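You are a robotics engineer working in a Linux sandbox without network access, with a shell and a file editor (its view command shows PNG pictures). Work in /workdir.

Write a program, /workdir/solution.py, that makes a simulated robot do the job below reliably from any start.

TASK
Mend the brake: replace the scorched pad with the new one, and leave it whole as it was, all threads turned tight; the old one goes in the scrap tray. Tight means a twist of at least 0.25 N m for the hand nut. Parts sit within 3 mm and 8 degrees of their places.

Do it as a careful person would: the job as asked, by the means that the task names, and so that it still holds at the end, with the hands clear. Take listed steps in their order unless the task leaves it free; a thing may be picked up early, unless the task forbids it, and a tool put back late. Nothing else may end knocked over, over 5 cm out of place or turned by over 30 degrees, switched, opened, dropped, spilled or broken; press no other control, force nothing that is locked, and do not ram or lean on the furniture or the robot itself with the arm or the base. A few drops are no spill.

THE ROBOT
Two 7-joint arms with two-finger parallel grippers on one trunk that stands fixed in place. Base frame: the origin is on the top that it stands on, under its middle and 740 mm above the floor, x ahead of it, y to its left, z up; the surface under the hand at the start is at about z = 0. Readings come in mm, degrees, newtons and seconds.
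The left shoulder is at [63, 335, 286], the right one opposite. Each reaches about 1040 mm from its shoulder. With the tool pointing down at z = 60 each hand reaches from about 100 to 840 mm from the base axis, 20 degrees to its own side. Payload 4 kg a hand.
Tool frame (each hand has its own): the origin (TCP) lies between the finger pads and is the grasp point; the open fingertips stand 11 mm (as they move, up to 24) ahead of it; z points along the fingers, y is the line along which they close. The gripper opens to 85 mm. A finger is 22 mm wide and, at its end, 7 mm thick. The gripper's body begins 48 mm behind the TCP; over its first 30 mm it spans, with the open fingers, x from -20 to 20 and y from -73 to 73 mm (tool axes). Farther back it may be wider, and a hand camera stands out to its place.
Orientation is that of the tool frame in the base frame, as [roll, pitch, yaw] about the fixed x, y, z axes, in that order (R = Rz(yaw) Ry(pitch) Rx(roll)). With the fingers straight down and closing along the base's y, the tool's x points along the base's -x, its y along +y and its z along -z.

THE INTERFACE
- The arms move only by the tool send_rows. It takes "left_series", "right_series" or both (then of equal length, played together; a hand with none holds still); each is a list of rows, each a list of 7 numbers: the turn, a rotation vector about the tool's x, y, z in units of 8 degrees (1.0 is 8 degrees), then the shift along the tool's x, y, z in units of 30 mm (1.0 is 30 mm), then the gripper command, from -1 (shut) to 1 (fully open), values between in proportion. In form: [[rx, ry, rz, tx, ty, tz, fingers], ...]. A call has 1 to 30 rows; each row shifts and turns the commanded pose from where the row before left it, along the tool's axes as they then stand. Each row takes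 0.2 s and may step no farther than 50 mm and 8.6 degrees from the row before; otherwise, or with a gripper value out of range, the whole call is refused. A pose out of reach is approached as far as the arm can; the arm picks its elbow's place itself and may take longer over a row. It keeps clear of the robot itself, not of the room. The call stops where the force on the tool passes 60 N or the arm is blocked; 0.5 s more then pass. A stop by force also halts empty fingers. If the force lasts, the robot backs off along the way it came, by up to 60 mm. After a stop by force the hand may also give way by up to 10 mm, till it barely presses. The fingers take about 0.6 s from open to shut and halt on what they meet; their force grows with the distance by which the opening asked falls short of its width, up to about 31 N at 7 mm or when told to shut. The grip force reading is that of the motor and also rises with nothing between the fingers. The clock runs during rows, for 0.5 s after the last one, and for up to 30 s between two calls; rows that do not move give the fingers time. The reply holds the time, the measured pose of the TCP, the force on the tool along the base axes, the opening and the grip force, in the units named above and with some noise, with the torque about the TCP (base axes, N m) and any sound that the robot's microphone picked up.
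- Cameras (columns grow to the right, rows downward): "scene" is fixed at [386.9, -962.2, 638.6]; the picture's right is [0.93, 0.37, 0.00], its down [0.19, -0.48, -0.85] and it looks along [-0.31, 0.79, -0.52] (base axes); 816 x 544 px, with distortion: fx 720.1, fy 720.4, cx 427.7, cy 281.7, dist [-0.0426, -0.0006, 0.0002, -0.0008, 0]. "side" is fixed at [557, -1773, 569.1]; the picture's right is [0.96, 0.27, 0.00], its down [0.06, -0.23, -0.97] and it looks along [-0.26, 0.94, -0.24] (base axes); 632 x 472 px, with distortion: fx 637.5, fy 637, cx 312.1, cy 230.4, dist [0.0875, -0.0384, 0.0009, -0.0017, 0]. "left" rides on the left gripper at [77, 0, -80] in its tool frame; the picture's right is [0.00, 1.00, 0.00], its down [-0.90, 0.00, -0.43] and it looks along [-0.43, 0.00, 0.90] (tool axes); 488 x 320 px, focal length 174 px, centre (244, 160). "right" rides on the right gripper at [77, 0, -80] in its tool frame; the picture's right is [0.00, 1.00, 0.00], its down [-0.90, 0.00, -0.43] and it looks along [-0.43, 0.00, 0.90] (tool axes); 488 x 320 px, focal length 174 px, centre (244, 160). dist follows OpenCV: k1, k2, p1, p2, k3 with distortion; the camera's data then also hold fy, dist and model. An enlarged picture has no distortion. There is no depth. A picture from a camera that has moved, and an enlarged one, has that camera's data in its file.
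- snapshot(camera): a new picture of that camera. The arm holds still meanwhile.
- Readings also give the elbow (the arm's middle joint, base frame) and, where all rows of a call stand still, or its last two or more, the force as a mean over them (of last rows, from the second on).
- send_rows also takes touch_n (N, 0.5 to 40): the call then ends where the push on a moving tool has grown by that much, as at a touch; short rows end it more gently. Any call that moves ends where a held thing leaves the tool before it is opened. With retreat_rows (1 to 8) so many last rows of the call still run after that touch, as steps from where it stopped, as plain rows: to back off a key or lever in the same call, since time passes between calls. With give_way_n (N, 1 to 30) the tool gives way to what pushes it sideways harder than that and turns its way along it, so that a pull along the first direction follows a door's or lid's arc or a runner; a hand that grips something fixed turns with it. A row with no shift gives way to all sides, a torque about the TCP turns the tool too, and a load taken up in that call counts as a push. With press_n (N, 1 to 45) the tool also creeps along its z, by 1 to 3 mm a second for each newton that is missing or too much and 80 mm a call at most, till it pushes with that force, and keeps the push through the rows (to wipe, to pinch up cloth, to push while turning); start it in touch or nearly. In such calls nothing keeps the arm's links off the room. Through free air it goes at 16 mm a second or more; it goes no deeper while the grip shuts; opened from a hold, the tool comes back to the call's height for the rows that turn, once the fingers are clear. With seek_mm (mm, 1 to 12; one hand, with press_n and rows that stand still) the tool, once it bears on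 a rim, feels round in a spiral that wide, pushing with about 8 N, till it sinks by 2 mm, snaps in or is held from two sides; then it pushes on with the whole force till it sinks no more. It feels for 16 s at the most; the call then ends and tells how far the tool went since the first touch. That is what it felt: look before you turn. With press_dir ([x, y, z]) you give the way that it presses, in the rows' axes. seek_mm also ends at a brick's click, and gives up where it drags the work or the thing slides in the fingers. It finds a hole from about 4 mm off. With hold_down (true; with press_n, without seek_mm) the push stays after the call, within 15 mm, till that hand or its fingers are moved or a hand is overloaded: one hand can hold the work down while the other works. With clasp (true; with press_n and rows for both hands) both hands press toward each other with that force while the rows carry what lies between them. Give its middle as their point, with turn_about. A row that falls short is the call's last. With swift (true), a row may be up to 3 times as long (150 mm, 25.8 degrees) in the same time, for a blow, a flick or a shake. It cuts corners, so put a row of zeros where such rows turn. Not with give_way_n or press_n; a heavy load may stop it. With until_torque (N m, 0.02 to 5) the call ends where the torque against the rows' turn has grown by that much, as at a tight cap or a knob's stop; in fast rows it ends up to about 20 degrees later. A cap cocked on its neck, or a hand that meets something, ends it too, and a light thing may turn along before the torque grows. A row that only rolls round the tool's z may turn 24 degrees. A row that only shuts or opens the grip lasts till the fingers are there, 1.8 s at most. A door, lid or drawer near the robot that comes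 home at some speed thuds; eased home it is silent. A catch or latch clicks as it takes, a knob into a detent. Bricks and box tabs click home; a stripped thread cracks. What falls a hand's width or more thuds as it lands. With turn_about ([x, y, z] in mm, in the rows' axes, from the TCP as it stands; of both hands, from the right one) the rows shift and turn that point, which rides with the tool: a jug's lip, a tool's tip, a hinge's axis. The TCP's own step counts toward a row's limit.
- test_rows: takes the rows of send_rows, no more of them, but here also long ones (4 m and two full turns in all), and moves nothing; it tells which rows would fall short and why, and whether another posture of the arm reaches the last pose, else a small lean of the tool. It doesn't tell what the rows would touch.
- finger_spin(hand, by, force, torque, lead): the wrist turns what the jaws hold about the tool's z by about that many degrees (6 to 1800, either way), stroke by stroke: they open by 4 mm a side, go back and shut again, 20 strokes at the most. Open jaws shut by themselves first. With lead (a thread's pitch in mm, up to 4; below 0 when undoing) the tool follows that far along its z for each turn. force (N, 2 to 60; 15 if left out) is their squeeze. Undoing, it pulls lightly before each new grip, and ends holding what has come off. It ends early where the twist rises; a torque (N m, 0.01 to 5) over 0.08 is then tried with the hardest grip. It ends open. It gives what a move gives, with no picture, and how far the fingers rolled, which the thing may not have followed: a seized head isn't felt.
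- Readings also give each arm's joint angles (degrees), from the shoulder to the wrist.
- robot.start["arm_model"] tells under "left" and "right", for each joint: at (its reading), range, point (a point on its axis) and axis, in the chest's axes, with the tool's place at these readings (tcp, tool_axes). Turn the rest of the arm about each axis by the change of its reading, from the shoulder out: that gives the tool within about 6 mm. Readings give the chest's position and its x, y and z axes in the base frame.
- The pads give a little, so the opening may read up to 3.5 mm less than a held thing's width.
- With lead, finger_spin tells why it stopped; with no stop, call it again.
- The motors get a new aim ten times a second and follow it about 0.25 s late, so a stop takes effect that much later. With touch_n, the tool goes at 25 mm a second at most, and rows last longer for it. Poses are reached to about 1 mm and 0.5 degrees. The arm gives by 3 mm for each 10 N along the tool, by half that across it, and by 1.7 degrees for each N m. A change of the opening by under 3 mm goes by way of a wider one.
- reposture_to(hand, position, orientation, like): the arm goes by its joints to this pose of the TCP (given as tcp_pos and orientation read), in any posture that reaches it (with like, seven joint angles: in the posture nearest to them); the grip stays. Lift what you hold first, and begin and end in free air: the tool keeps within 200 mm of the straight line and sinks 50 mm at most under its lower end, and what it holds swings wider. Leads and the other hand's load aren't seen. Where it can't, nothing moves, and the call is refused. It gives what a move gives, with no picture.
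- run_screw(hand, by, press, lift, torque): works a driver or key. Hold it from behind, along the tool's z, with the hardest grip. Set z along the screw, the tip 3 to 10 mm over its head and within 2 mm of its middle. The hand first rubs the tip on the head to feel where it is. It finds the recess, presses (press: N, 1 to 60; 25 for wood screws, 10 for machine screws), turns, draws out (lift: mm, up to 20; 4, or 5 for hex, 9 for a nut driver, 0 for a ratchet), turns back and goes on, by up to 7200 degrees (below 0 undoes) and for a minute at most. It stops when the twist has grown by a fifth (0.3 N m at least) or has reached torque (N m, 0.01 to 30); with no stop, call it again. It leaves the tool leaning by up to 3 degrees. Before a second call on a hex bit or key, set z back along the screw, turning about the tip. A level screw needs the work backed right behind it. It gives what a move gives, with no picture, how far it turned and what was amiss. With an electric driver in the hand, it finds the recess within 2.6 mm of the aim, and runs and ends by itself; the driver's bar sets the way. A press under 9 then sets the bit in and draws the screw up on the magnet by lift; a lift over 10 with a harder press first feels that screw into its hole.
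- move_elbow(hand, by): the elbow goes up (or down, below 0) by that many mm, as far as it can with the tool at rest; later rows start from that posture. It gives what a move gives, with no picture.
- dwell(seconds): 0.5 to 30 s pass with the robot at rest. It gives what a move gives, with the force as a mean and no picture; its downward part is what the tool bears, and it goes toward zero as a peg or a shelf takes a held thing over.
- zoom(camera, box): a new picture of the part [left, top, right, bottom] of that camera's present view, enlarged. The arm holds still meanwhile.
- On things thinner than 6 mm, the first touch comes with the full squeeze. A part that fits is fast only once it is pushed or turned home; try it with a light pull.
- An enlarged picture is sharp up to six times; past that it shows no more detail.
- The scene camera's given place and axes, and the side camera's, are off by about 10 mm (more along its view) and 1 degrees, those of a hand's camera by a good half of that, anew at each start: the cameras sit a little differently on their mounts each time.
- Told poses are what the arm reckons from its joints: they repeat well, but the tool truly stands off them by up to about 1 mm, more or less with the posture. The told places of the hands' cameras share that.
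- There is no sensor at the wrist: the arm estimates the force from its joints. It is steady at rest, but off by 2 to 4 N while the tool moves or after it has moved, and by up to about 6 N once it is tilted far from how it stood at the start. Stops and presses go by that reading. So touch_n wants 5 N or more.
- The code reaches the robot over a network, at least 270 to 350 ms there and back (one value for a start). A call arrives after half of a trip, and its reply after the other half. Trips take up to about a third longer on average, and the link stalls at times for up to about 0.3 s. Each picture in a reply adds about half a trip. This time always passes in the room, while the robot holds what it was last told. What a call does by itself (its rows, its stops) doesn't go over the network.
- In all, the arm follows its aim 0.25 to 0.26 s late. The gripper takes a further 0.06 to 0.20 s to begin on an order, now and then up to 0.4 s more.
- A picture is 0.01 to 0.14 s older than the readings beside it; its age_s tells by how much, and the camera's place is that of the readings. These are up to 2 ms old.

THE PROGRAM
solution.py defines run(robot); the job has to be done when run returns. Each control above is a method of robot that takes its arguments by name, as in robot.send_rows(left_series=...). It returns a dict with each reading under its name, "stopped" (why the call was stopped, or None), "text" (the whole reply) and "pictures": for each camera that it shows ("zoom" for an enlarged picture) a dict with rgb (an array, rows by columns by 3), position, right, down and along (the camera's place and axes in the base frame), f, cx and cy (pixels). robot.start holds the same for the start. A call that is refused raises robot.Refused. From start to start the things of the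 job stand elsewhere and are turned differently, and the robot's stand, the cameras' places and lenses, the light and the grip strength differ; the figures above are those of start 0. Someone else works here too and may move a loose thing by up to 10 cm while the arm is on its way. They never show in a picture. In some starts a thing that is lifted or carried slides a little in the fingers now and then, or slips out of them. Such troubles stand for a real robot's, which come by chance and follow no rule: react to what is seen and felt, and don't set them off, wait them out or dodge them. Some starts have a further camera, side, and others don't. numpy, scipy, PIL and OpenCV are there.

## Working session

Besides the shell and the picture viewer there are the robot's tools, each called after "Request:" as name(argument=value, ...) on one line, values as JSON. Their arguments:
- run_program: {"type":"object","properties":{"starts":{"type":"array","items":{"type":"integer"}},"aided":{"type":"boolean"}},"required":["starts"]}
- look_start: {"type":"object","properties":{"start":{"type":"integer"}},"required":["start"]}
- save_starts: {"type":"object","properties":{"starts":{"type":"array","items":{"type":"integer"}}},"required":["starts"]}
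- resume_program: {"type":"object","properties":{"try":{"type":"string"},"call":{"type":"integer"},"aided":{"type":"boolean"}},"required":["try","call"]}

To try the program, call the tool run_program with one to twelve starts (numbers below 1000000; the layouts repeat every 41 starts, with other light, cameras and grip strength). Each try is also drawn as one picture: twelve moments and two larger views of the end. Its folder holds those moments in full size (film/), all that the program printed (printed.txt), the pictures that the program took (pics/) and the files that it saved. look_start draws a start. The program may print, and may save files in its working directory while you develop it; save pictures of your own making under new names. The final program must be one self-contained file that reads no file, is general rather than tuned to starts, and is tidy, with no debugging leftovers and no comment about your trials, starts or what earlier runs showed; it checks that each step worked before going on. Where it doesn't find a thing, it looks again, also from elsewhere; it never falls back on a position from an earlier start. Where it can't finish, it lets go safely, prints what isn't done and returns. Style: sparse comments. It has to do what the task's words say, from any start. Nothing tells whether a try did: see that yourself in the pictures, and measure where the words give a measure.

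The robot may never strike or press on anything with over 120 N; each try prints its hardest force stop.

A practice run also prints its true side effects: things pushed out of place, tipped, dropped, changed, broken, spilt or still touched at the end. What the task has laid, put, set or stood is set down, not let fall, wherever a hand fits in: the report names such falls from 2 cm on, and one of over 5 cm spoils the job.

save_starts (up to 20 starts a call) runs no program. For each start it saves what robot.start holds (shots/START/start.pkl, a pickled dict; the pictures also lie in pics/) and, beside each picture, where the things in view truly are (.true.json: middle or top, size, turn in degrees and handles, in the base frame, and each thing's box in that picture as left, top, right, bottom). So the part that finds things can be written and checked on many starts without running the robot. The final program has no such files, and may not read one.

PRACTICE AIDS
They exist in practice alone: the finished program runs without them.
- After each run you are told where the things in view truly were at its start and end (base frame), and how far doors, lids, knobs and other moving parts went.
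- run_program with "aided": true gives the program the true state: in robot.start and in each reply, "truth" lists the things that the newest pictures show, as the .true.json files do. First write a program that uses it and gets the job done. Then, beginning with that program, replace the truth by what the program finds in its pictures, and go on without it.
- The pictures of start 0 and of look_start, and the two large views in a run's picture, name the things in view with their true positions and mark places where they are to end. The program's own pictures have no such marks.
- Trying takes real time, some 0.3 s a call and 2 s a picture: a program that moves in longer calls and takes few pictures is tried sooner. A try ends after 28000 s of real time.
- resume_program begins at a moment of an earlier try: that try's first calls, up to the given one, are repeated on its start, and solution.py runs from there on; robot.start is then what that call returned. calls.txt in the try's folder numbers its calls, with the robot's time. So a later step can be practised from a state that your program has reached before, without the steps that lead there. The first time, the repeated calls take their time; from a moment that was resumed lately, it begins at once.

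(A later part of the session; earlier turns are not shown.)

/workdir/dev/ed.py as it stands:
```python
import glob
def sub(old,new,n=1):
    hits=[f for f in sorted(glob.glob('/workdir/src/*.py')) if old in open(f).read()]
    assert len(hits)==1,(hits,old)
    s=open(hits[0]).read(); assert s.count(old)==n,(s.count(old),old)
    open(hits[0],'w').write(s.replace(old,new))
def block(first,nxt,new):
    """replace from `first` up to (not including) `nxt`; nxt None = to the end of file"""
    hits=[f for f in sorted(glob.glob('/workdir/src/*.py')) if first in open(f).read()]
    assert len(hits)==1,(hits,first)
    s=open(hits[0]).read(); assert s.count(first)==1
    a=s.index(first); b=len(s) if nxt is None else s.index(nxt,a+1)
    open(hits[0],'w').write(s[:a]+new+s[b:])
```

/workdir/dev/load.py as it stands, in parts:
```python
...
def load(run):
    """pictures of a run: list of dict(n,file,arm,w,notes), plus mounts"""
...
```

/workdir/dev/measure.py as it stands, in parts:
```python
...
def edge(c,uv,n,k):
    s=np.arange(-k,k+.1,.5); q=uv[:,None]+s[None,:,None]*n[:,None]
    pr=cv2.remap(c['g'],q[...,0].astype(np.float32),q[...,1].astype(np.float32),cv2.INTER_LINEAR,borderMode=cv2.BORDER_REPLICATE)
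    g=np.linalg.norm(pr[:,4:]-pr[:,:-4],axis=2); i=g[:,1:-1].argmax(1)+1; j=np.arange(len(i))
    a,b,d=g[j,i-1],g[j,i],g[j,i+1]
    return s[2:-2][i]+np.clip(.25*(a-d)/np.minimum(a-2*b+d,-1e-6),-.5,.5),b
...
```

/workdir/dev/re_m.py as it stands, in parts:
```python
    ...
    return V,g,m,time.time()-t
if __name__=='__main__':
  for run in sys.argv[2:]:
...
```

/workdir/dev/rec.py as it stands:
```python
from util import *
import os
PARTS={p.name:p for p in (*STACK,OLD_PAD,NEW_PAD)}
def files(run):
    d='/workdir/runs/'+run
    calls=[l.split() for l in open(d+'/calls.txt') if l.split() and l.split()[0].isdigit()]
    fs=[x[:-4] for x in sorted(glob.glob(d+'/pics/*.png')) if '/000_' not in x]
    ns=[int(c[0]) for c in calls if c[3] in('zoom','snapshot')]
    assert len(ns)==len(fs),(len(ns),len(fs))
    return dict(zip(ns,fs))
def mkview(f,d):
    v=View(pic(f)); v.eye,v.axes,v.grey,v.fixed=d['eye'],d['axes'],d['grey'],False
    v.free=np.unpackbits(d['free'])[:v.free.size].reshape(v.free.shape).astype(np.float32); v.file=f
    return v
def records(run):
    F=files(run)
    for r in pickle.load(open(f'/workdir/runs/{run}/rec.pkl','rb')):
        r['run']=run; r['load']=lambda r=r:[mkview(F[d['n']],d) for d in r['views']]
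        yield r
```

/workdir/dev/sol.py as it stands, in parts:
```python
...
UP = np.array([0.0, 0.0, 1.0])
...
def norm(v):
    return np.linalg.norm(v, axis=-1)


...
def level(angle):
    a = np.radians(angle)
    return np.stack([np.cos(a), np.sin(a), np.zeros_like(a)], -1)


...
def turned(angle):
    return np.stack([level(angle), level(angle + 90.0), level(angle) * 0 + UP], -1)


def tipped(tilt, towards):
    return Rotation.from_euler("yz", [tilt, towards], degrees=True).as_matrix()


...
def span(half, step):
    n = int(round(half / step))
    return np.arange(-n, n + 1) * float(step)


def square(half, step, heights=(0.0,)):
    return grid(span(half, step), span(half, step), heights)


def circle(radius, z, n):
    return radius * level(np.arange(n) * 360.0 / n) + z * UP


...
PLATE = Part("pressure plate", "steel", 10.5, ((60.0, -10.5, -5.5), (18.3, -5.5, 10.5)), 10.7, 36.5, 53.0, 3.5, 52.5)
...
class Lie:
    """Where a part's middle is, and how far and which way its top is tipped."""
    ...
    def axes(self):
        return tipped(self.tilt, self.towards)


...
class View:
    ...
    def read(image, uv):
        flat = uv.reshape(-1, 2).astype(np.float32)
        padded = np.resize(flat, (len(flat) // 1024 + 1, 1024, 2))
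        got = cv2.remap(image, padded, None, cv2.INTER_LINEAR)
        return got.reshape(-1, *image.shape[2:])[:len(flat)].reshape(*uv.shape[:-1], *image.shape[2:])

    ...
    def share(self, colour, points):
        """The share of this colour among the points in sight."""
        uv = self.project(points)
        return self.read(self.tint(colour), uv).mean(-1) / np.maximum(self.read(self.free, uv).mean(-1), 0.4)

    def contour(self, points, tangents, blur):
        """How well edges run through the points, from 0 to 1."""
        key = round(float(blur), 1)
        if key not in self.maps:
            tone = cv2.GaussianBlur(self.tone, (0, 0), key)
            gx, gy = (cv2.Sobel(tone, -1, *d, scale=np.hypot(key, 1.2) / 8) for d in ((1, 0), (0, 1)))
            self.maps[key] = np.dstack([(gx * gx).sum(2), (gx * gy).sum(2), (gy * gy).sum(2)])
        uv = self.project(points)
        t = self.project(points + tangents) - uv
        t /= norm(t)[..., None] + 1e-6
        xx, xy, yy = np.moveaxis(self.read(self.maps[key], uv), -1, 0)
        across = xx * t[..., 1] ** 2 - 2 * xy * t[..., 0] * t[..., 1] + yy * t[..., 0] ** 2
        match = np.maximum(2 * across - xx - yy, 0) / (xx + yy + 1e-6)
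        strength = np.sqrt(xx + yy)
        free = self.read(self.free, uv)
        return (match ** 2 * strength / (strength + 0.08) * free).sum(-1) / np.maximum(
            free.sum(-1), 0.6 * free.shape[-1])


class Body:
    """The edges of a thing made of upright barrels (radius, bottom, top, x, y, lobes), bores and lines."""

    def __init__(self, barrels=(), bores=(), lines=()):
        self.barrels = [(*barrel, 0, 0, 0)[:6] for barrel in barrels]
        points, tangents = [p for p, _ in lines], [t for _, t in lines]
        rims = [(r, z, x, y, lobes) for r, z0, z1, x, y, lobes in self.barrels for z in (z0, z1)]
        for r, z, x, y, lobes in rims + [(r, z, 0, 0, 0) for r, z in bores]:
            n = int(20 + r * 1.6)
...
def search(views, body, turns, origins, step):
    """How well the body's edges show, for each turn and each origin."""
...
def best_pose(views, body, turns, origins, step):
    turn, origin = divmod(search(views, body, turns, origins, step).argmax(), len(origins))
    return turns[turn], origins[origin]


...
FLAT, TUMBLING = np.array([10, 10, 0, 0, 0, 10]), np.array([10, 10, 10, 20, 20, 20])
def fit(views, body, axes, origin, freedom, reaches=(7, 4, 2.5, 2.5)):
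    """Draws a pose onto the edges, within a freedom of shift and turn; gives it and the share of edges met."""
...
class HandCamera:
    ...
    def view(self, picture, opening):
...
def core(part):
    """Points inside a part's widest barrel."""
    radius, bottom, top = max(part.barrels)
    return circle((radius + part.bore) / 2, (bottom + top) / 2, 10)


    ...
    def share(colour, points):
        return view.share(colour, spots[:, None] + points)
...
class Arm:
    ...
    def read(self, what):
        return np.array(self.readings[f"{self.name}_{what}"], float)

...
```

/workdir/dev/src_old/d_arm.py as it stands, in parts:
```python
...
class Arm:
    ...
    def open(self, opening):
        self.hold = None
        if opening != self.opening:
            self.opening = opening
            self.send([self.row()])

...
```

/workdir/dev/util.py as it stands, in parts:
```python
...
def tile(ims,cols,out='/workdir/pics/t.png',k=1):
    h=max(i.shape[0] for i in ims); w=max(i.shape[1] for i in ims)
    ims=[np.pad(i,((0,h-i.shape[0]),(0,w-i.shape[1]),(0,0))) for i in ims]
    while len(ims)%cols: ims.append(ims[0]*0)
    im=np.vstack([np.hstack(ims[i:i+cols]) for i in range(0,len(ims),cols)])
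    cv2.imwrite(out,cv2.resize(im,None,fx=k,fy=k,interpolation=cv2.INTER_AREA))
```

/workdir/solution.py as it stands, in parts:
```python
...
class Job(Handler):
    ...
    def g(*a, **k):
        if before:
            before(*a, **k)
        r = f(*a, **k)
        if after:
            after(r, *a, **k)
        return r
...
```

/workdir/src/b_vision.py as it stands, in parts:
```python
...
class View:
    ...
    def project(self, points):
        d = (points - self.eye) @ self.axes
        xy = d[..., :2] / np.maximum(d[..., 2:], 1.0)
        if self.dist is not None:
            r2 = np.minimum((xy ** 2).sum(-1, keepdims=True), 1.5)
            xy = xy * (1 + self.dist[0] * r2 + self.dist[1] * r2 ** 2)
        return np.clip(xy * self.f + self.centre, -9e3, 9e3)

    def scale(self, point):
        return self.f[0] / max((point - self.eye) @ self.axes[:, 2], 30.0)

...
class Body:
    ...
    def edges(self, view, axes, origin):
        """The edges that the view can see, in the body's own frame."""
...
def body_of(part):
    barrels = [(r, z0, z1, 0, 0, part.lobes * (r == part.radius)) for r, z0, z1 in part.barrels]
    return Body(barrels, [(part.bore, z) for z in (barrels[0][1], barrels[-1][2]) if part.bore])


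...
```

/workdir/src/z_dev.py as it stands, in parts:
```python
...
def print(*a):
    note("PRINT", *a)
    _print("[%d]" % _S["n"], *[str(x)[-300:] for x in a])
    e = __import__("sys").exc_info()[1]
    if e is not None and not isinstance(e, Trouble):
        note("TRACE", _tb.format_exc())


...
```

View /workdir/runs/016_start4/film.png

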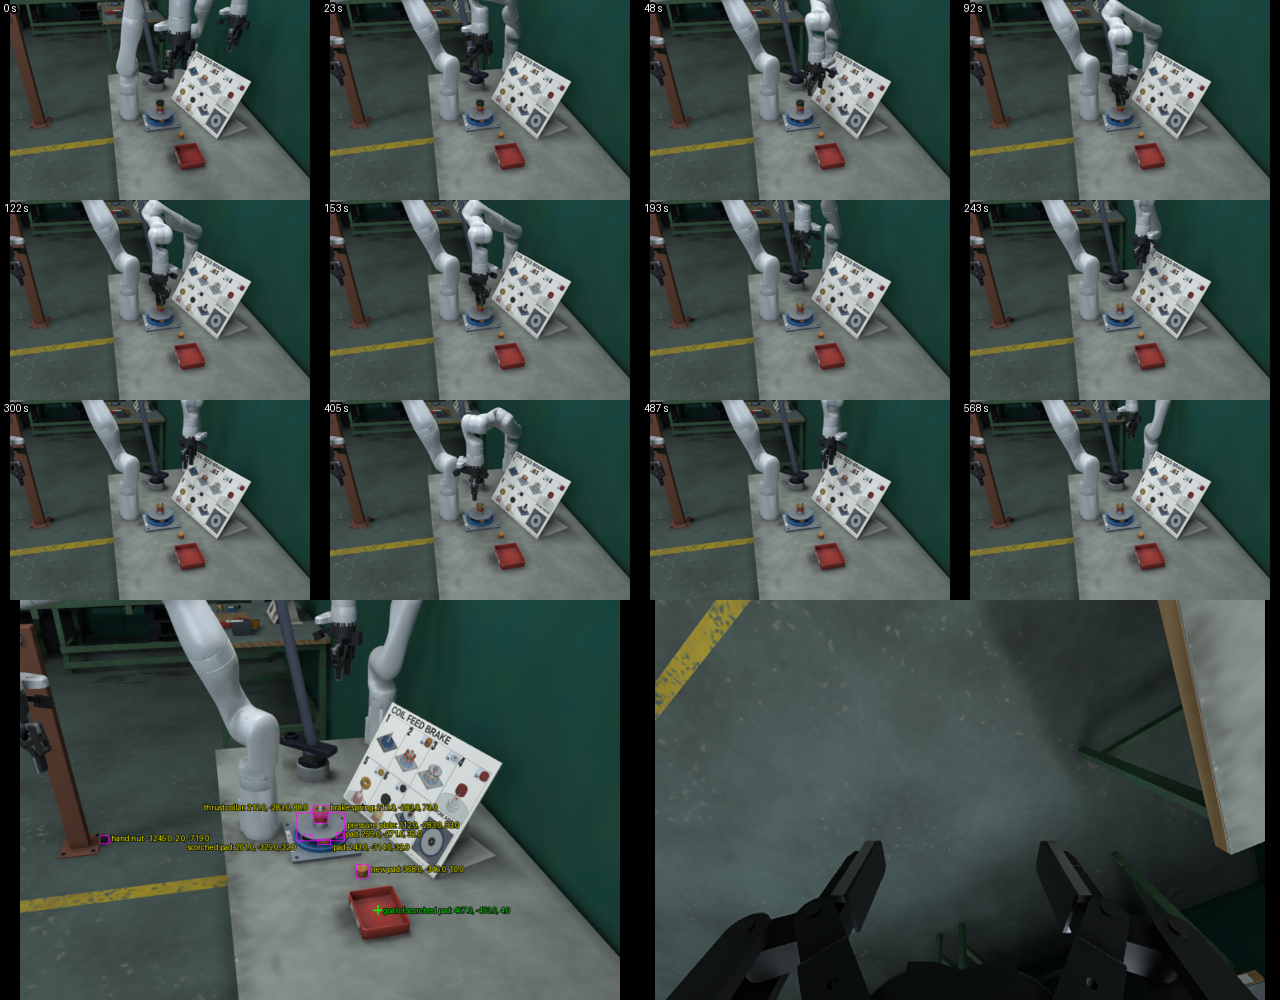

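```bash
cd /workdir && for a in "21 148 324" "2 99 262" "8 240 332" "17 230 372"; do set -- $a; echo "== $a"; dev/L 016_start$1 $2 $3 260 | grep -v "^\[[0-9 ]*\] \(send\|move\|STEP\|felt\)" | sed -E 's/met ([0-9.]+ [0-9.]+ [0-9.]+ [0-9.]+ )[0-9. ]*true/met \1true/; s/array//g; s/another posture.*/posture/' | cut -c1-175; done
```

```text
== 21 148 324
[149 314] DROP scorched pad [ 72.1 -178.6 86.8]
[150 316] PRINT Setback: the scorched pad slipped out of the fingers.
[155 321] vote 3 [([ 198., -180.]), ([ 66., -270.])]
[161 328] tumbled scorched pad 4701 -> [ 251. -171.3 21.7] tilt 21/-127 met 0.58 0.63 0.52 0.61 true ([62.0, -270.0, 14.0], 90, 125.0)
[167 336] tumbled scorched pad 2785 -> None met 0.48 0.36 0.54 0.29 true ([62.0, -270.0, 14.0], 90, 125.0)
[173 345] tumbled scorched pad 7070 -> None met 0.33 0.11 0.23 0.43 true ([62.0, -270.0, 14.0], 90, 125.0)
[179 358] tumbled scorched pad 7421 -> None met 0.40 0.19 0.33 0.31 true ([62.0, -270.0, 14.0], 90, 125.0)
[179 358] PRINT Setback: the scorched pad is not to be found.
[184 367] vote 6 [([ 66., -264.]), ([ 198., -180.])]
[190 377] tumbled scorched pad 2951 -> [ 62.1 -271.5 13.5] tilt 27/176 met 0.55 0.53 0.55 0.53 true ([62.0, -270.0, 14.0], 90, 125.0)
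[191 377] test: left hand would fall short: row 24 (row 24: the arm would meet the robot's body; short by 12.0 mm and 6.0 degrees; posture
[192 377] test: left hand would fall short: row 10 (row 10: the arm would meet the other arm; short by 4.0 mm and 5.0 degrees; posture
[193 377] test: left hand would fall short: row 24 (row 24: the arm would meet the other arm; short by 8.0 mm and 3.0 degrees; posture
[194 377] test: left hand would fall short: row 14, 15, 16 (row 14: the arm would meet the robot's body; short by 5.0 mm and 3.0 degrees; posture
[195 377] test: left hand would fall short: row 24, 25 (row 24: the arm would meet the robot's body; short by 8.0 mm and 3.0 degrees; posture
[196 377] test: left hand would fall short: row 15, 16 (row 15: the arm would meet the robot's body; short by 18.0 mm and 12.0 degrees; posture
[197 377] test: left hand would fall short: row 10, 11, 12, 13, 14, 15, 18, 19, 20, 21, 22, 23, 24 (row 10: the arm would meet the other arm; short by 4.0 mm and 5.0 degrees; 
[198 377] test: left hand would fall short: row 24, 25, 26, 27, 28 (row 24: the arm would meet the other arm; short by 12.0 mm and 5.0 degrees; posture
[199 377] test: left hand would fall short: row 24 (row 24: the arm would meet the robot's body; short by 12.0 mm and 6.0 degrees; posture
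[200 377] test: left hand would fall short: row 10 (row 10: the arm would meet the other arm; short by 4.0 mm and 5.0 degrees; posture
[201 377] test: left hand would fall short: row 24 (row 24: the arm would meet the other arm; short by 8.0 mm and 3.0 degrees; posture
[202 377] test: left hand would fall short: row 14, 15, 16 (row 14: the arm would meet the robot's body; short by 5.0 mm and 3.0 degrees; posture
[203 377] test: left hand would fall short: row 24, 25 (row 24: the arm would meet the robot's body; short by 8.0 mm and 3.0 degrees; posture
[204 377] test: left hand would fall short: row 15, 16 (row 15: the arm would meet the robot's body; short by 18.0 mm and 12.0 degrees; posture
[205 377] test: left hand would fall short: row 10, 11, 12, 13, 14, 15, 18, 19, 20, 21, 22, 23, 24 (row 10: the arm would meet the other arm; short by 4.0 mm and 5.0 degrees; 
[206 377] test: left hand would fall short: row 24, 25, 26, 27, 28 (row 24: the arm would meet the other arm; short by 12.0 mm and 5.0 degrees; posture
[208 397] PRINT Setback: the scorched pad is out of reach.
[211 404] vote 1 [([ 60., -270.]), ([ 6., -222.])]
[218 420] tumbled scorched pad 2778 -> [ 64.7 -270.2 18.2] tilt 86/35 met 0.27 0.44 0.51 0.51 true ([62.0, -270.0, 14.0], 90, 125.0)
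[224 439] PRINT Setback: the scorched pad is out of reach.
[228 451] vote 1 [([ 66., -276.]), ([ 12., -228.])]
[235 468] tumbled scorched pad 2535 -> None met 0.59 0.33 0.46 0.49 true ([62.0, -270.0, 14.0], 90, 125.0)
[242 481] tumbled scorched pad 4424 -> None met 0.26 0.56 0.35 0.53 true ([62.0, -270.0, 14.0], 90, 125.0)
[249 493] tumbled scorched pad 7421 -> [ 10.1 -200.5 36.3] tilt 68/-135 met 0.55 0.52 0.08 0.40 true ([62.0, -270.0, 14.0], 90, 125.0)
[255 512] shifted scorched pad [ 10.1 -200.5 36.3] 12.00 -> None met 0.15 true ([62.0, -270.0, 14.0], 90, 125.0)
[260 521] PRINT Setback: the fingers did not get hold of the scorched pad.
[263 526] vote 1 [([ 6., -222.]), ([ 60., -270.])]
[269 536] tumbled scorched pad 4653 -> [ 61.6 -272.6 13.8] tilt 89/33 met 0.32 0.41 0.40 0.42 true ([62.0, -270.0, 14.0], 90, 125.0)
[271 546] PRINT Setback: the scorched pad is out of reach.
[275 556] vote 1 [([ 60., -276.]), ([ 12., -222.])]
[281 566] tumbled scorched pad 2581 -> None met 0.54 0.31 0.58 0.31 true ([62.0, -270.0, 14.0], 90, 125.0)
[288 578] tumbled scorched pad 4686 -> None met 0.25 0.54 0.35 0.49 true ([62.0, -270.0, 14.0], 90, 125.0)
[294 588] tumbled scorched pad 7421 -> [ 12.7 -201.5 39.3] tilt 67/-136 met 0.55 0.52 0.08 0.39 true ([62.0, -270.0, 14.0], 90, 125.0)
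[300 607] shifted scorched pad [ 12.7 -201.5 39.3] 12.00 -> None met 0.17 true ([62.0, -270.0, 14.0], 90, 125.0)
[305 616] PRINT Setback: the fingers did not get hold of the scorched pad.
[308 621] vote 1 [([ 54., -270.]), ([ 6., -216.])]
[314 628] tumbled scorched pad 2794 -> None met 0.41 0.58 0.37 0.51 true ([62.0, -270.0, 14.0], 90, 125.0)
[320 635] tumbled scorched pad 4821 -> [ 57.4 -270.4 6.1] tilt 15/39 met 0.46 0.57 0.54 0.51 true ([62.0, -270.0, 14.0], 90, 125.0)
[322 645] PRINT Setback: the scorched pad is out of reach.
[322 645] PRINT Not done: put it in the scrap tray; put in the new pad; put in the pressure plate; put in the brake spring; put in the thrust collar; screw the hand nut tight;
== 2 99 262
[99 218] DROP brake spring [200.6 86.9 129.3]
[100 219] PRINT Setback: the brake spring slipped out of the fingers.
[103 221] vote 1 [([228., 84.]), ([ 252., -192.])]
[109 232] tumbled brake spring 6360 -> None met 0.46 0.50 0.47 0.50 true ([225.0, 87.0, 27.0], 90, -66.0)
[115 241] tumbled brake spring 5765 -> None met 0.57 0.12 0.12 0.13 true ([225.0, 87.0, 27.0], 90, -66.0)
[121 252] tumbled brake spring 7579 -> None met 0.38 0.55 0.51 0.45 true ([225.0, 87.0, 27.0], 90, -66.0)
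[127 264] tumbled brake spring 7926 -> None met 0.24 0.28 0.35 0.06 true ([225.0, 87.0, 27.0], 90, -66.0)
[127 264] PRINT Setback: the brake spring is not to be found.
[132 272] vote 4 [([234., 84.]), ([210., 150.])]
[138 281] tumbled brake spring 6134 -> [225.7 87.6 26.6] tilt 89/-155 met 0.57 0.61 0.58 0.61 true ([225.0, 87.0, 27.0], 90, -66.0)
[142 290] shifted brake spring [225.7 87.6 26.6] 12.00 -> [224.2 86.3 26.6] tilt 89/-155 met 0.62 true ([225.0, 87.0, 27.0], 90, -66.0)
[145 297] HOLD right brake spring [ 0.7 0. 16.6] 62.00 34.70
[152 311] shifted brake spring [290.2 200.9 10. ] 20 -> [288.7 201. 10. ] tilt 0/0 met 0.69 true ([290.0, 201.0, 10.0], 0, -86.0)
[156 321] HOLD right pressure plate [-0.1 0. 19.4] -0.00 36.30
[163 334] shifted pressure plate [171. 231.4 10.5] 20 -> [171.2 231.7 10.5] tilt 0/0 met 0.63 true ([171.0, 232.0, 11.0], 0, -93.0)
[166 338] align [150.9 51. 30. ] 0.84
[171 347] HOLD right scorched pad [ 0. 0. 23.8] 0.00 28.10
[175 354] vote 1 [([ 204., -252.]), ([ 192., -180.])]
[175 354] align [ 210.3 -252.5 90. ] 0.62
[179 363] shifted scorched pad [ 210.7 -249.8 14. ] 20 -> [ 211.1 -249.9 14. ] tilt 0/0 met 0.74 true ([210.0, -250.0, 14.0], 0, -102.0)
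[182 367] shifted new pad [183.9 -79.7 10. ] 12.00 -> [183.5 -79.5 10. ] tilt 0/0 met 0.64 true ([183.0, -79.0, 10.0], 0, -158.0)
[185 373] HOLD right new pad [-0.1 -0. 24. ] 0.00 27.60
[187 375] INJECT ['new pad', 1, 5, 24]
[192 384] DROP new pad [131.3 7.9 70.7]
[193 386] PRINT Setback: the new pad slipped out of the fingers.
[196 390] vote 1 [([90., 90.]), ([132., -18.])]
[202 396] tumbled new pad 5708 -> None met 0.37 0.58 0.36 0.75 true ([127.0, 32.0, 44.0], 90, 169.0)
[208 405] tumbled new pad 5240 -> [127.2 34.2 44.6] tilt 89/-100 met 0.61 0.63 0.49 0.38 true ([127.0, 32.0, 44.0], 90, 169.0)
[210 413] PRINT Setback: the new pad is out of reach.
[213 418] vote 1 [([150., -24.]), ([84., 78.])]
[219 424] tumbled new pad 5205 -> [126.5 32.8 45. ] tilt 90/78 met 0.77 0.32 0.57 0.60 true ([127.0, 32.0, 44.0], 90, 169.0)
[223 434] PRINT Setback: the new pad is out of reach.
[226 439] vote 1 [([84., 78.]), ([132., -18.])]
[232 445] tumbled new pad 5318 -> None met 0.37 0.77 0.37 0.77 true ([127.0, 32.0, 44.0], 90, 169.0)
[238 453] tumbled new pad 5240 -> [126.8 31.7 46.9] tilt 87/-101 met 0.74 0.36 0.77 0.34 true ([127.0, 32.0, 44.0], 90, 169.0)
[244 472] shifted new pad [126.8 31.7 46.9] 12.00 -> [126.2 31.4 46.9] tilt 87/-101 met 0.67 true ([127.0, 32.0, 44.0], 90, 169.0)
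[247 478] HOLD right new pad [-0.2 0. 19.8] 80.62 31.30
[255 494] shifted new pad [ 70.6 190.4 10. ] 20 -> [ 70.8 187.2 10. ] tilt 0/0 met 0.54 true ([69.0, 187.0, 10.0], 180, 133.0)
[259 500] shifted new pad [ 70.8 187.2 10. ] 12.00 -> [ 69.9 187.4 10. ] tilt 0/0 met 0.62 true ([69.0, 187.0, 10.0], 180, 133.0)
[262 506] HOLD right new pad [-0.1 0. 23.9] -0.00 28.10
== 8 240 332
[241 480] DROP hand nut [218.9 56.4 127.4]
[242 481] PRINT Setback: the hand nut slipped out of the fingers.
[245 484] vote 1 [([48., 30.]), ([342., 234.])]
[251 491] tumbled hand nut 4252 -> None met 0.38 0.38 0.49 0.15 true ([335.0, 234.0, 21.0], 90, 96.0)
[257 499] tumbled hand nut 6859 -> None met 0.40 0.35 0.35 0.36 true ([335.0, 234.0, 21.0], 90, 96.0)
[263 510] tumbled hand nut 8441 -> None met 0.44 0.21 0.19 0.06 true ([335.0, 234.0, 21.0], 90, 96.0)
[269 521] tumbled hand nut 10435 -> None met 0.55 0.11 0.61 0.14 true ([335.0, 234.0, 21.0], 90, 96.0)
[269 521] PRINT Setback: the hand nut is not to be found.
[274 529] vote 4 [([48., 30.]), ([336., 234.])]
[282 544] tumbled hand nut 4252 -> None met 0.60 0.13 0.20 0.26 true ([335.0, 234.0, 21.0], 90, 96.0)
[288 556] tumbled hand nut 6587 -> None met 0.35 0.52 0.37 0.51 true ([335.0, 234.0, 21.0], 90, 96.0)
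[294 565] tumbled hand nut 8441 -> None met 0.29 0.11 0.33 0.17 true ([335.0, 234.0, 21.0], 90, 96.0)
[300 575] tumbled hand nut 10435 -> None met 0.07 0.49 0.07 0.36 true ([335.0, 234.0, 21.0], 90, 96.0)
[300 575] PRINT Setback: the hand nut is not to be found.
[305 586] vote 7 [([48., 30.]), ([336., 234.])]
[311 593] tumbled hand nut 4252 -> None met 0.04 0.57 0.12 0.51 true ([335.0, 234.0, 21.0], 90, 96.0)
[317 606] tumbled hand nut 6587 -> [335.1 234.2 23.3] tilt 89/6 met 0.42 0.43 0.40 0.33 true ([335.0, 234.0, 21.0], 90, 96.0)
[320 614] shifted hand nut [335.1 234.2 20.1] 12.00 -> [336.9 233.1 20.1] tilt 89/6 met 0.48 true ([335.0, 234.0, 21.0], 90, 96.0)
[323 621] HOLD right hand nut [ 0.5 0. 16.5] -83.41 40.90
[328 634] MOVED hand nut [290.0, 51.0, 16.0] [290.0, 62.0, 9.0] last seen 327
[330 635] shifted hand nut [290.3 49.7 9. ] 20 -> [290.2 63.2 9. ] tilt 0/0 met 0.53 true ([290.0, 62.0, 9.0], 0, -13.0)
== 17 230 372
[231 432] DROP brake spring [ 250. -270.9 101.4]
[232 434] PRINT Setback: the brake spring slipped out of the fingers.
[235 436] vote 1 [([ 276., -186.]), ([168., 48.])]
[241 445] tumbled brake spring 4492 -> None met 0.50 0.47 0.34 0.44 true ([278.0, -189.0, 17.0], 90, 71.0)
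[247 454] tumbled brake spring 7359 -> None met 0.59 0.22 0.61 0.29 true ([278.0, -189.0, 17.0], 90, 71.0)
[253 464] tumbled brake spring 4291 -> None met 0.64 0.16 0.41 0.12 true ([278.0, -189.0, 17.0], 90, 71.0)
[259 473] tumbled brake spring 8688 -> None met 0.09 0.58 0.11 0.53 true ([278.0, -189.0, 17.0], 90, 71.0)
[259 473] PRINT Setback: the brake spring is not to be found.
[264 479] vote 4 [([ 282., -192.]), ([168., 54.])]
[271 489] tumbled brake spring 4411 -> [ 277.4 -191.6 17.6] tilt 85/-16 met 0.58 0.53 0.58 0.53 true ([278.0, -189.0, 17.0], 90, 71.0)
[274 495] shifted brake spring [ 277.4 -191.6 18. ] 12.00 -> [ 278.1 -189.4 18. ] tilt 85/-16 met 0.60 true ([278.0, -189.0, 17.0], 90, 71.0)
[277 502] HOLD left brake spring [ 0.5 0. 17.1] 55.94 34.80
[284 516] shifted brake spring [229.8 -50.9 10. ] 20 -> [230.2 -50.5 10. ] tilt 0/0 met 0.69 true ([229.0, -51.0, 10.0], 180, -10.0)
[288 525] shifted brake spring [230.2 -50.5 10. ] 12.00 -> [229. -50.9 10. ] tilt 0/0 met 0.65 true ([229.0, -51.0, 10.0], 180, -10.0)
[291 531] HOLD left brake spring [-0.2 -0. 16.4] 0.00 34.80
[299 547] shifted brake spring [ 100. -200.2 73. ] 12.00 -> [ 100.8 -200.5 73. ] tilt 0/0 met 0.56 true ([100.0, -200.0, 73.0], 180, 74.0)
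[302 551] shifted thrust collar [ 239.9 -120. 5. ] 12.00 -> [ 239.9 -120.2 5. ] tilt 0/0 met 0.64 true ([240.0, -120.0, 5.0], 0, 117.0)
[305 556] HOLD left thrust collar [ 0.1 -0. 20. ] 0.00 38.00
[312 568] shifted thrust collar [ 100. -200.2 88. ] 12.00 -> [ 100. -200.7 88. ] tilt 0/0 met 0.64 true ([100.0, -200.0, 88.0], 0, 87.0)
[316 573] shifted hand nut [ 239.6 -200.1 9. ] 12.00 -> [ 237.3 -194.6 9. ] tilt 0/0 met 0.63 true ([238.0, -194.0, 9.0], 0, 101.0)
[319 579] HOLD left hand nut [-0.2 0. 16.5] 0.00 41.60
[321 582] INJECT ['hand nut', 2, 1, 32]
[326 590] DROP hand nut [ 235.9 -195.3 73.1]
[327 592] PRINT Setback: the hand nut slipped out of the fingers.
[331 596] vote 1 [([294., -78.]), ([138., 48.])]
[338 604] tumbled hand nut 4805 -> [295. -68.9 11.3] tilt 0/0 met 0.67 0.67 0.63 0.68 true ([293.0, -70.0, 9.0], 0, 169.0)
[341 610] shifted hand nut [295. -68.9 9. ] 12.00 -> [292.9 -71. 9. ] tilt 0/0 met 0.65 true ([293.0, -70.0, 9.0], 0, 169.0)
[344 616] HOLD left hand nut [-0.1 -0. 16.2] -0.00 41.20
[345 619] DROP hand nut [293.1 -71.8 47.1]
[346 621] PRINT Setback: the hand nut slipped out of the fingers.
[349 624] vote 1 [([294., -66.]), ([138., 48.])]
[356 635] tumbled hand nut 4805 -> [295.9 -66. 13.6] tilt 0/0 met 0.68 0.41 0.62 0.49 true ([292.0, -64.0, 9.0], 0, 175.0)
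[359 641] shifted hand nut [295.9 -66. 9. ] 12.00 -> [292.4 -64. 9. ] tilt 0/0 met 0.65 true ([292.0, -64.0, 9.0], 0, 175.0)
[362 647] HOLD left hand nut [ 0.3 0. 16.3] -0.00 41.60
```

```bash
cd /workdir/dev && cat > t_lie.py <<'P'
from rec import *
def true_lie(r):
    T=r['truth']; return Lie(np.array(T['centre']),T['tilt'],T['yaw']+90 if T['tilt']==90 else 0)
def crop(v,p,g,half=42,size=300,extra=None):
    u=v.project(g.middle); k=size/(2*half*v.scale(g.middle))
    M=np.array([[k,0,size/2-k*u[0]],[0,k,size/2-k*u[1]]])
    im=cv2.warpAffine((255*v.rgb[:,:,::-1]**.7*(0.6+0.4*v.free[...,None])).astype(np.uint8),M,(size,size),flags=cv2.INTER_CUBIC)
    for lie,col in ((g,(0,255,0)),(extra,(255,0,255))):
        if lie is None: continue
        for q in v.project(body_of(p).edges(v,lie.axes,lie.middle)[0]@lie.axes.T+lie.middle): cv2.circle(im,tuple(int(x) for x in M@[*q,1]),1,col,-1)
    return im
if __name__=='__main__':
    ims=[]
    for run,ns in (('016_start21',(167,190,269)),('016_start2',(109,138)),('016_start8',(257,288,317)),('016_start17',(241,271))):
        for r in records(run):
            if r['kind']=='tumbled' and r['n'] in ns:
                for v in r['load'](): ims.append(crop(v,PARTS[r['part']],true_lie(r)))
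    for r in records('016_start21'):
        if r['kind']=='tumbled' and r['n'] in (161,249):
            for v in r['load'](): ims.append(crop(v,PARTS[r['part']],Lie(**r['got'])))
    tile(ims,6,k=0.85)
P
python t_lie.py
```

```text
(no output)
```

View /workdir/pics/t.png

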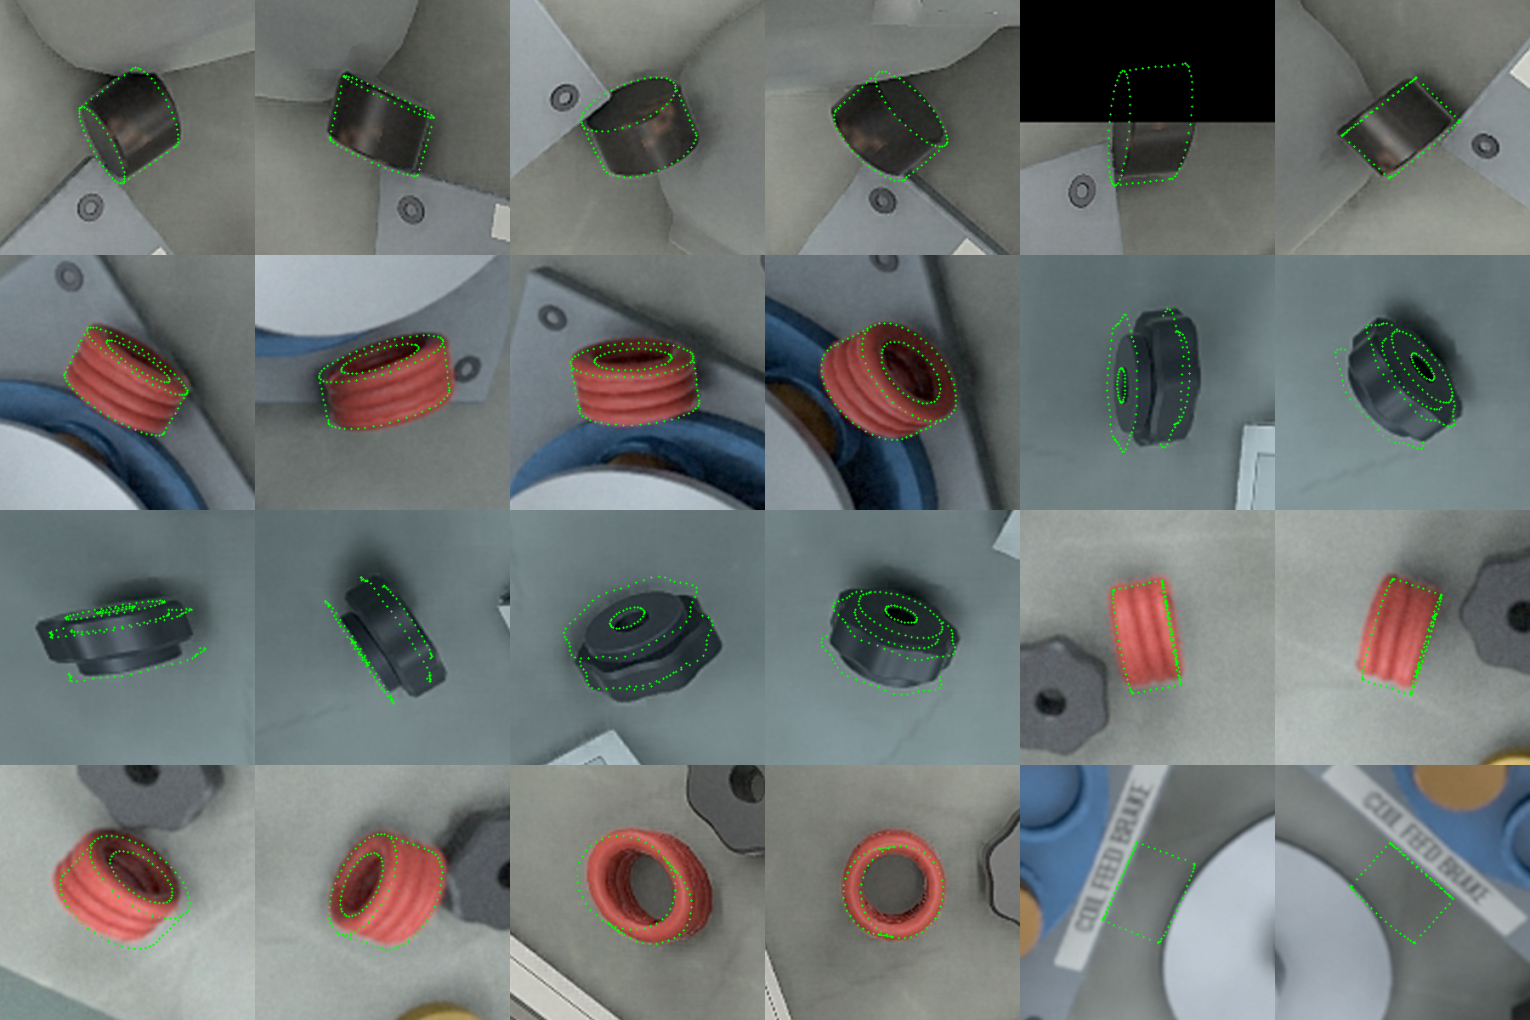

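```bash
cd /workdir/dev && python - <<'P'
from ed import *
block('    def contour(self','class Body:','''    def edge(self, uv, along, blur):
        """How clearly an edge runs this way through each pixel, from 0 to 1."""
        key = round(float(blur), 1)
        if key not in self.maps:
            tone = cv2.GaussianBlur(self.tone, (0, 0), key)
            gx, gy = (cv2.Sobel(tone, -1, *d, scale=np.hypot(key, 1.2) / 8) for d in ((1, 0), (0, 1)))
            self.maps[key] = np.dstack([(gx * gx).sum(2), (gx * gy).sum(2), (gy * gy).sum(2)])
        tx, ty = np.moveaxis(along, -1, 0) / (norm(along) + 1e-6)
        xx, xy, yy = np.moveaxis(self.read(self.maps[key], uv), -1, 0)
        across = xx * ty ** 2 - 2 * xy * tx * ty + yy * tx ** 2
        match = np.maximum(2 * across - xx - yy, 0) / (xx + yy + 1e-6)
        strength = np.sqrt(xx + yy)
        return match ** 2 * strength / (strength + 0.08)

    def mean_in_sight(self, values, uv, weights):
        seen = self.read(self.free, uv) * weights
        return (values * seen).sum(-1) / np.maximum(seen.sum(-1), 0.6 * weights.sum(-1) + 1e-6)

    def contour(self, points, tangents, blur):
        """How well edges run through the points, from 0 to 1."""
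        uv = self.project(points)
        along = self.project(points + tangents) - uv
        return self.mean_in_sight(self.edge(uv, along, blur), uv, norm(along))

    def silhouette(self, points):
        """How much of the points' outline has an edge within 2 mm of it, from 0 to 1."""
        hull = cv2.convexHull(self.project(points).astype(np.float32))[:, 0]
        hull = np.vstack([hull, hull[0]])
        way = np.r_[0, np.cumsum(norm(np.diff(hull, axis=0)))]
        uv = np.stack([np.interp(np.arange(60) * way[-1] / 60, way, c) for c in hull.T], 1)
        along = np.roll(uv, -1, 0) - np.roll(uv, 1, 0)
        normal = along[:, ::-1] * [1, -1] / (norm(along)[:, None] + 1e-6)
        comb = uv + span(2, 0.4)[:, None, None] * self.scale(points.mean(0)) * normal
        return self.mean_in_sight(np.clip(self.edge(comb, along, 0.8).max(0) / 0.25 - 0.8, 0, 1), uv, np.ones(60))


''')
P
cat > t_sil.py <<'P'
from rec import *
import sol,itertools
def cands(views,part,middles,starts=10):
    steepest = 20 if part is PLATE else 90 if part.reversible else 180
    turns = [tipped(tilt, towards) for tilt in np.linspace(0, steepest, max(steepest // 22, 2) + 1)
             for towards in np.linspace(0, 360, int(1 + 16 * np.sin(np.radians(tilt)) ** 0.7), endpoint=False)]
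    if part is not PLATE:
        ball = np.vstack([core(part), core(part)[:, ::-1]]) * 0.8
        filled = np.prod([0.1 + view.share(part.colour, middles[:, None] + ball) for view in views], 0)
        middles = middles[np.argsort(-filled)[:900]]
    body=body_of(part); out=[]
    sh=lambda axes,places,c=part.colour:[view.share(c, places[..., None, :] + core(part) @ axes.T) for view in views]
    scores = search(views, body, turns, middles, 4.) * [0.2 + np.mean(sh(axes, middles), 0) for axes in turns]
    spins = turned(np.arange(max(part.lobes, 1)) * 360.0 / max(part.lobes, 1) ** 2)
    for turn in np.argsort(-scores.max(1))[:starts]:
        axes, middle, _ = fit(views, body, turns[turn], middles[scores[turn].argmax()], TUMBLING, (7, 4))
        axes, middle = best_pose(views, body, axes @ spins, middle + square(1, 1), 1)
        axes, middle, _ = fit(views, body, axes, middle, TUMBLING, (4, 2.5, 2.5))
        C=[];S=[]
        for v in views:
            P=middle + square(1.5, 0.5) @ v.axes.T; s=search([v], body, [axes], P, 0)[0]
            C.append(s.max()); S.append(v.silhouette(body.points@axes.T+P[s.argmax()]))
        out.append(dict(axes=axes,middle=middle,C=C,S=S,col=sh(axes,middle)))
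    return out
if __name__=='__main__':
    runs=sorted(os.path.basename(d) for d in glob.glob('../runs/'+sys.argv[1])); k=int(sys.argv[2]); res=[]
    for run in runs[k::2]:
        for r in records(run):
            if r['kind']!='tumbled': continue
            res.append(dict(run=run,n=r['n'],part=r['part'],truth=r['truth'],c=cands(r['load'](),PARTS[r['part']],r['arg'].astype(float))))
    pickle.dump(res,open(f'c{k}.pkl','wb'))
P
(python t_sil.py '01[56]_*' 0 & python t_sil.py '01[56]_*' 1; wait) && cat > t_sil2.py <<'P'
from rec import *
np.set_printoptions(precision=2)
R=pickle.load(open('c0.pkl','rb'))+pickle.load(open('c1.pkl','rb'))
rows=[]
for r in R:
    T=r['truth']
    def key(c): return np.mean(c['C'])+np.mean(c['S'])-0.1*abs(np.sin(2*np.arccos(np.clip(c['axes'][2,2],-1,1))))
    c=max(r['c'],key=key); ax=c['axes'][:,2]
    ta=level(T['yaw']+90.) if T['tilt']==90 else UP
    e=norm(c['middle']-T['centre']); ea=np.degrees(np.arccos(min(abs(ax@ta),1)))
    rows.append((min(c['S']),'%s:%d %s %s e%.0f a%.0f tilt%d S%s C%s col%s'%(r['run'][9:],r['n'],r['part'][-6:],'OK ' if e<8 else 'BAD',e,ea,T['tilt'],np.array(c['S']),np.array(c['C']),np.array(c['col']))))
for s,l in sorted(rows):
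    if s<.97 or 'BAD' in l or ' tilt90' in l: print(l)
print(len(rows))
P
python t_sil2.py
```

```text
Traceback (most recent call last):
  File "/workdir/dev/t_sil.py", line 1, in <module>
    from rec import *
  File "/workdir/dev/rec.py", line 3, in <module>
    PARTS={p.name:p for p in (*STACK,OLD_PAD,NEW_PAD)}
                               ^^^^^
NameError: name 'STACK' is not defined
Traceback (most recent call last):
  File "/workdir/dev/t_sil2.py", line 3, in <module>
    R=pickle.load(open('c0.pkl','rb'))+pickle.load(open('c1.pkl','rb'))
                  ~~~~^^^^^^^^^^^^^^^
FileNotFoundError: [Errno 2] No such file or directory: 'c0.pkl'
```

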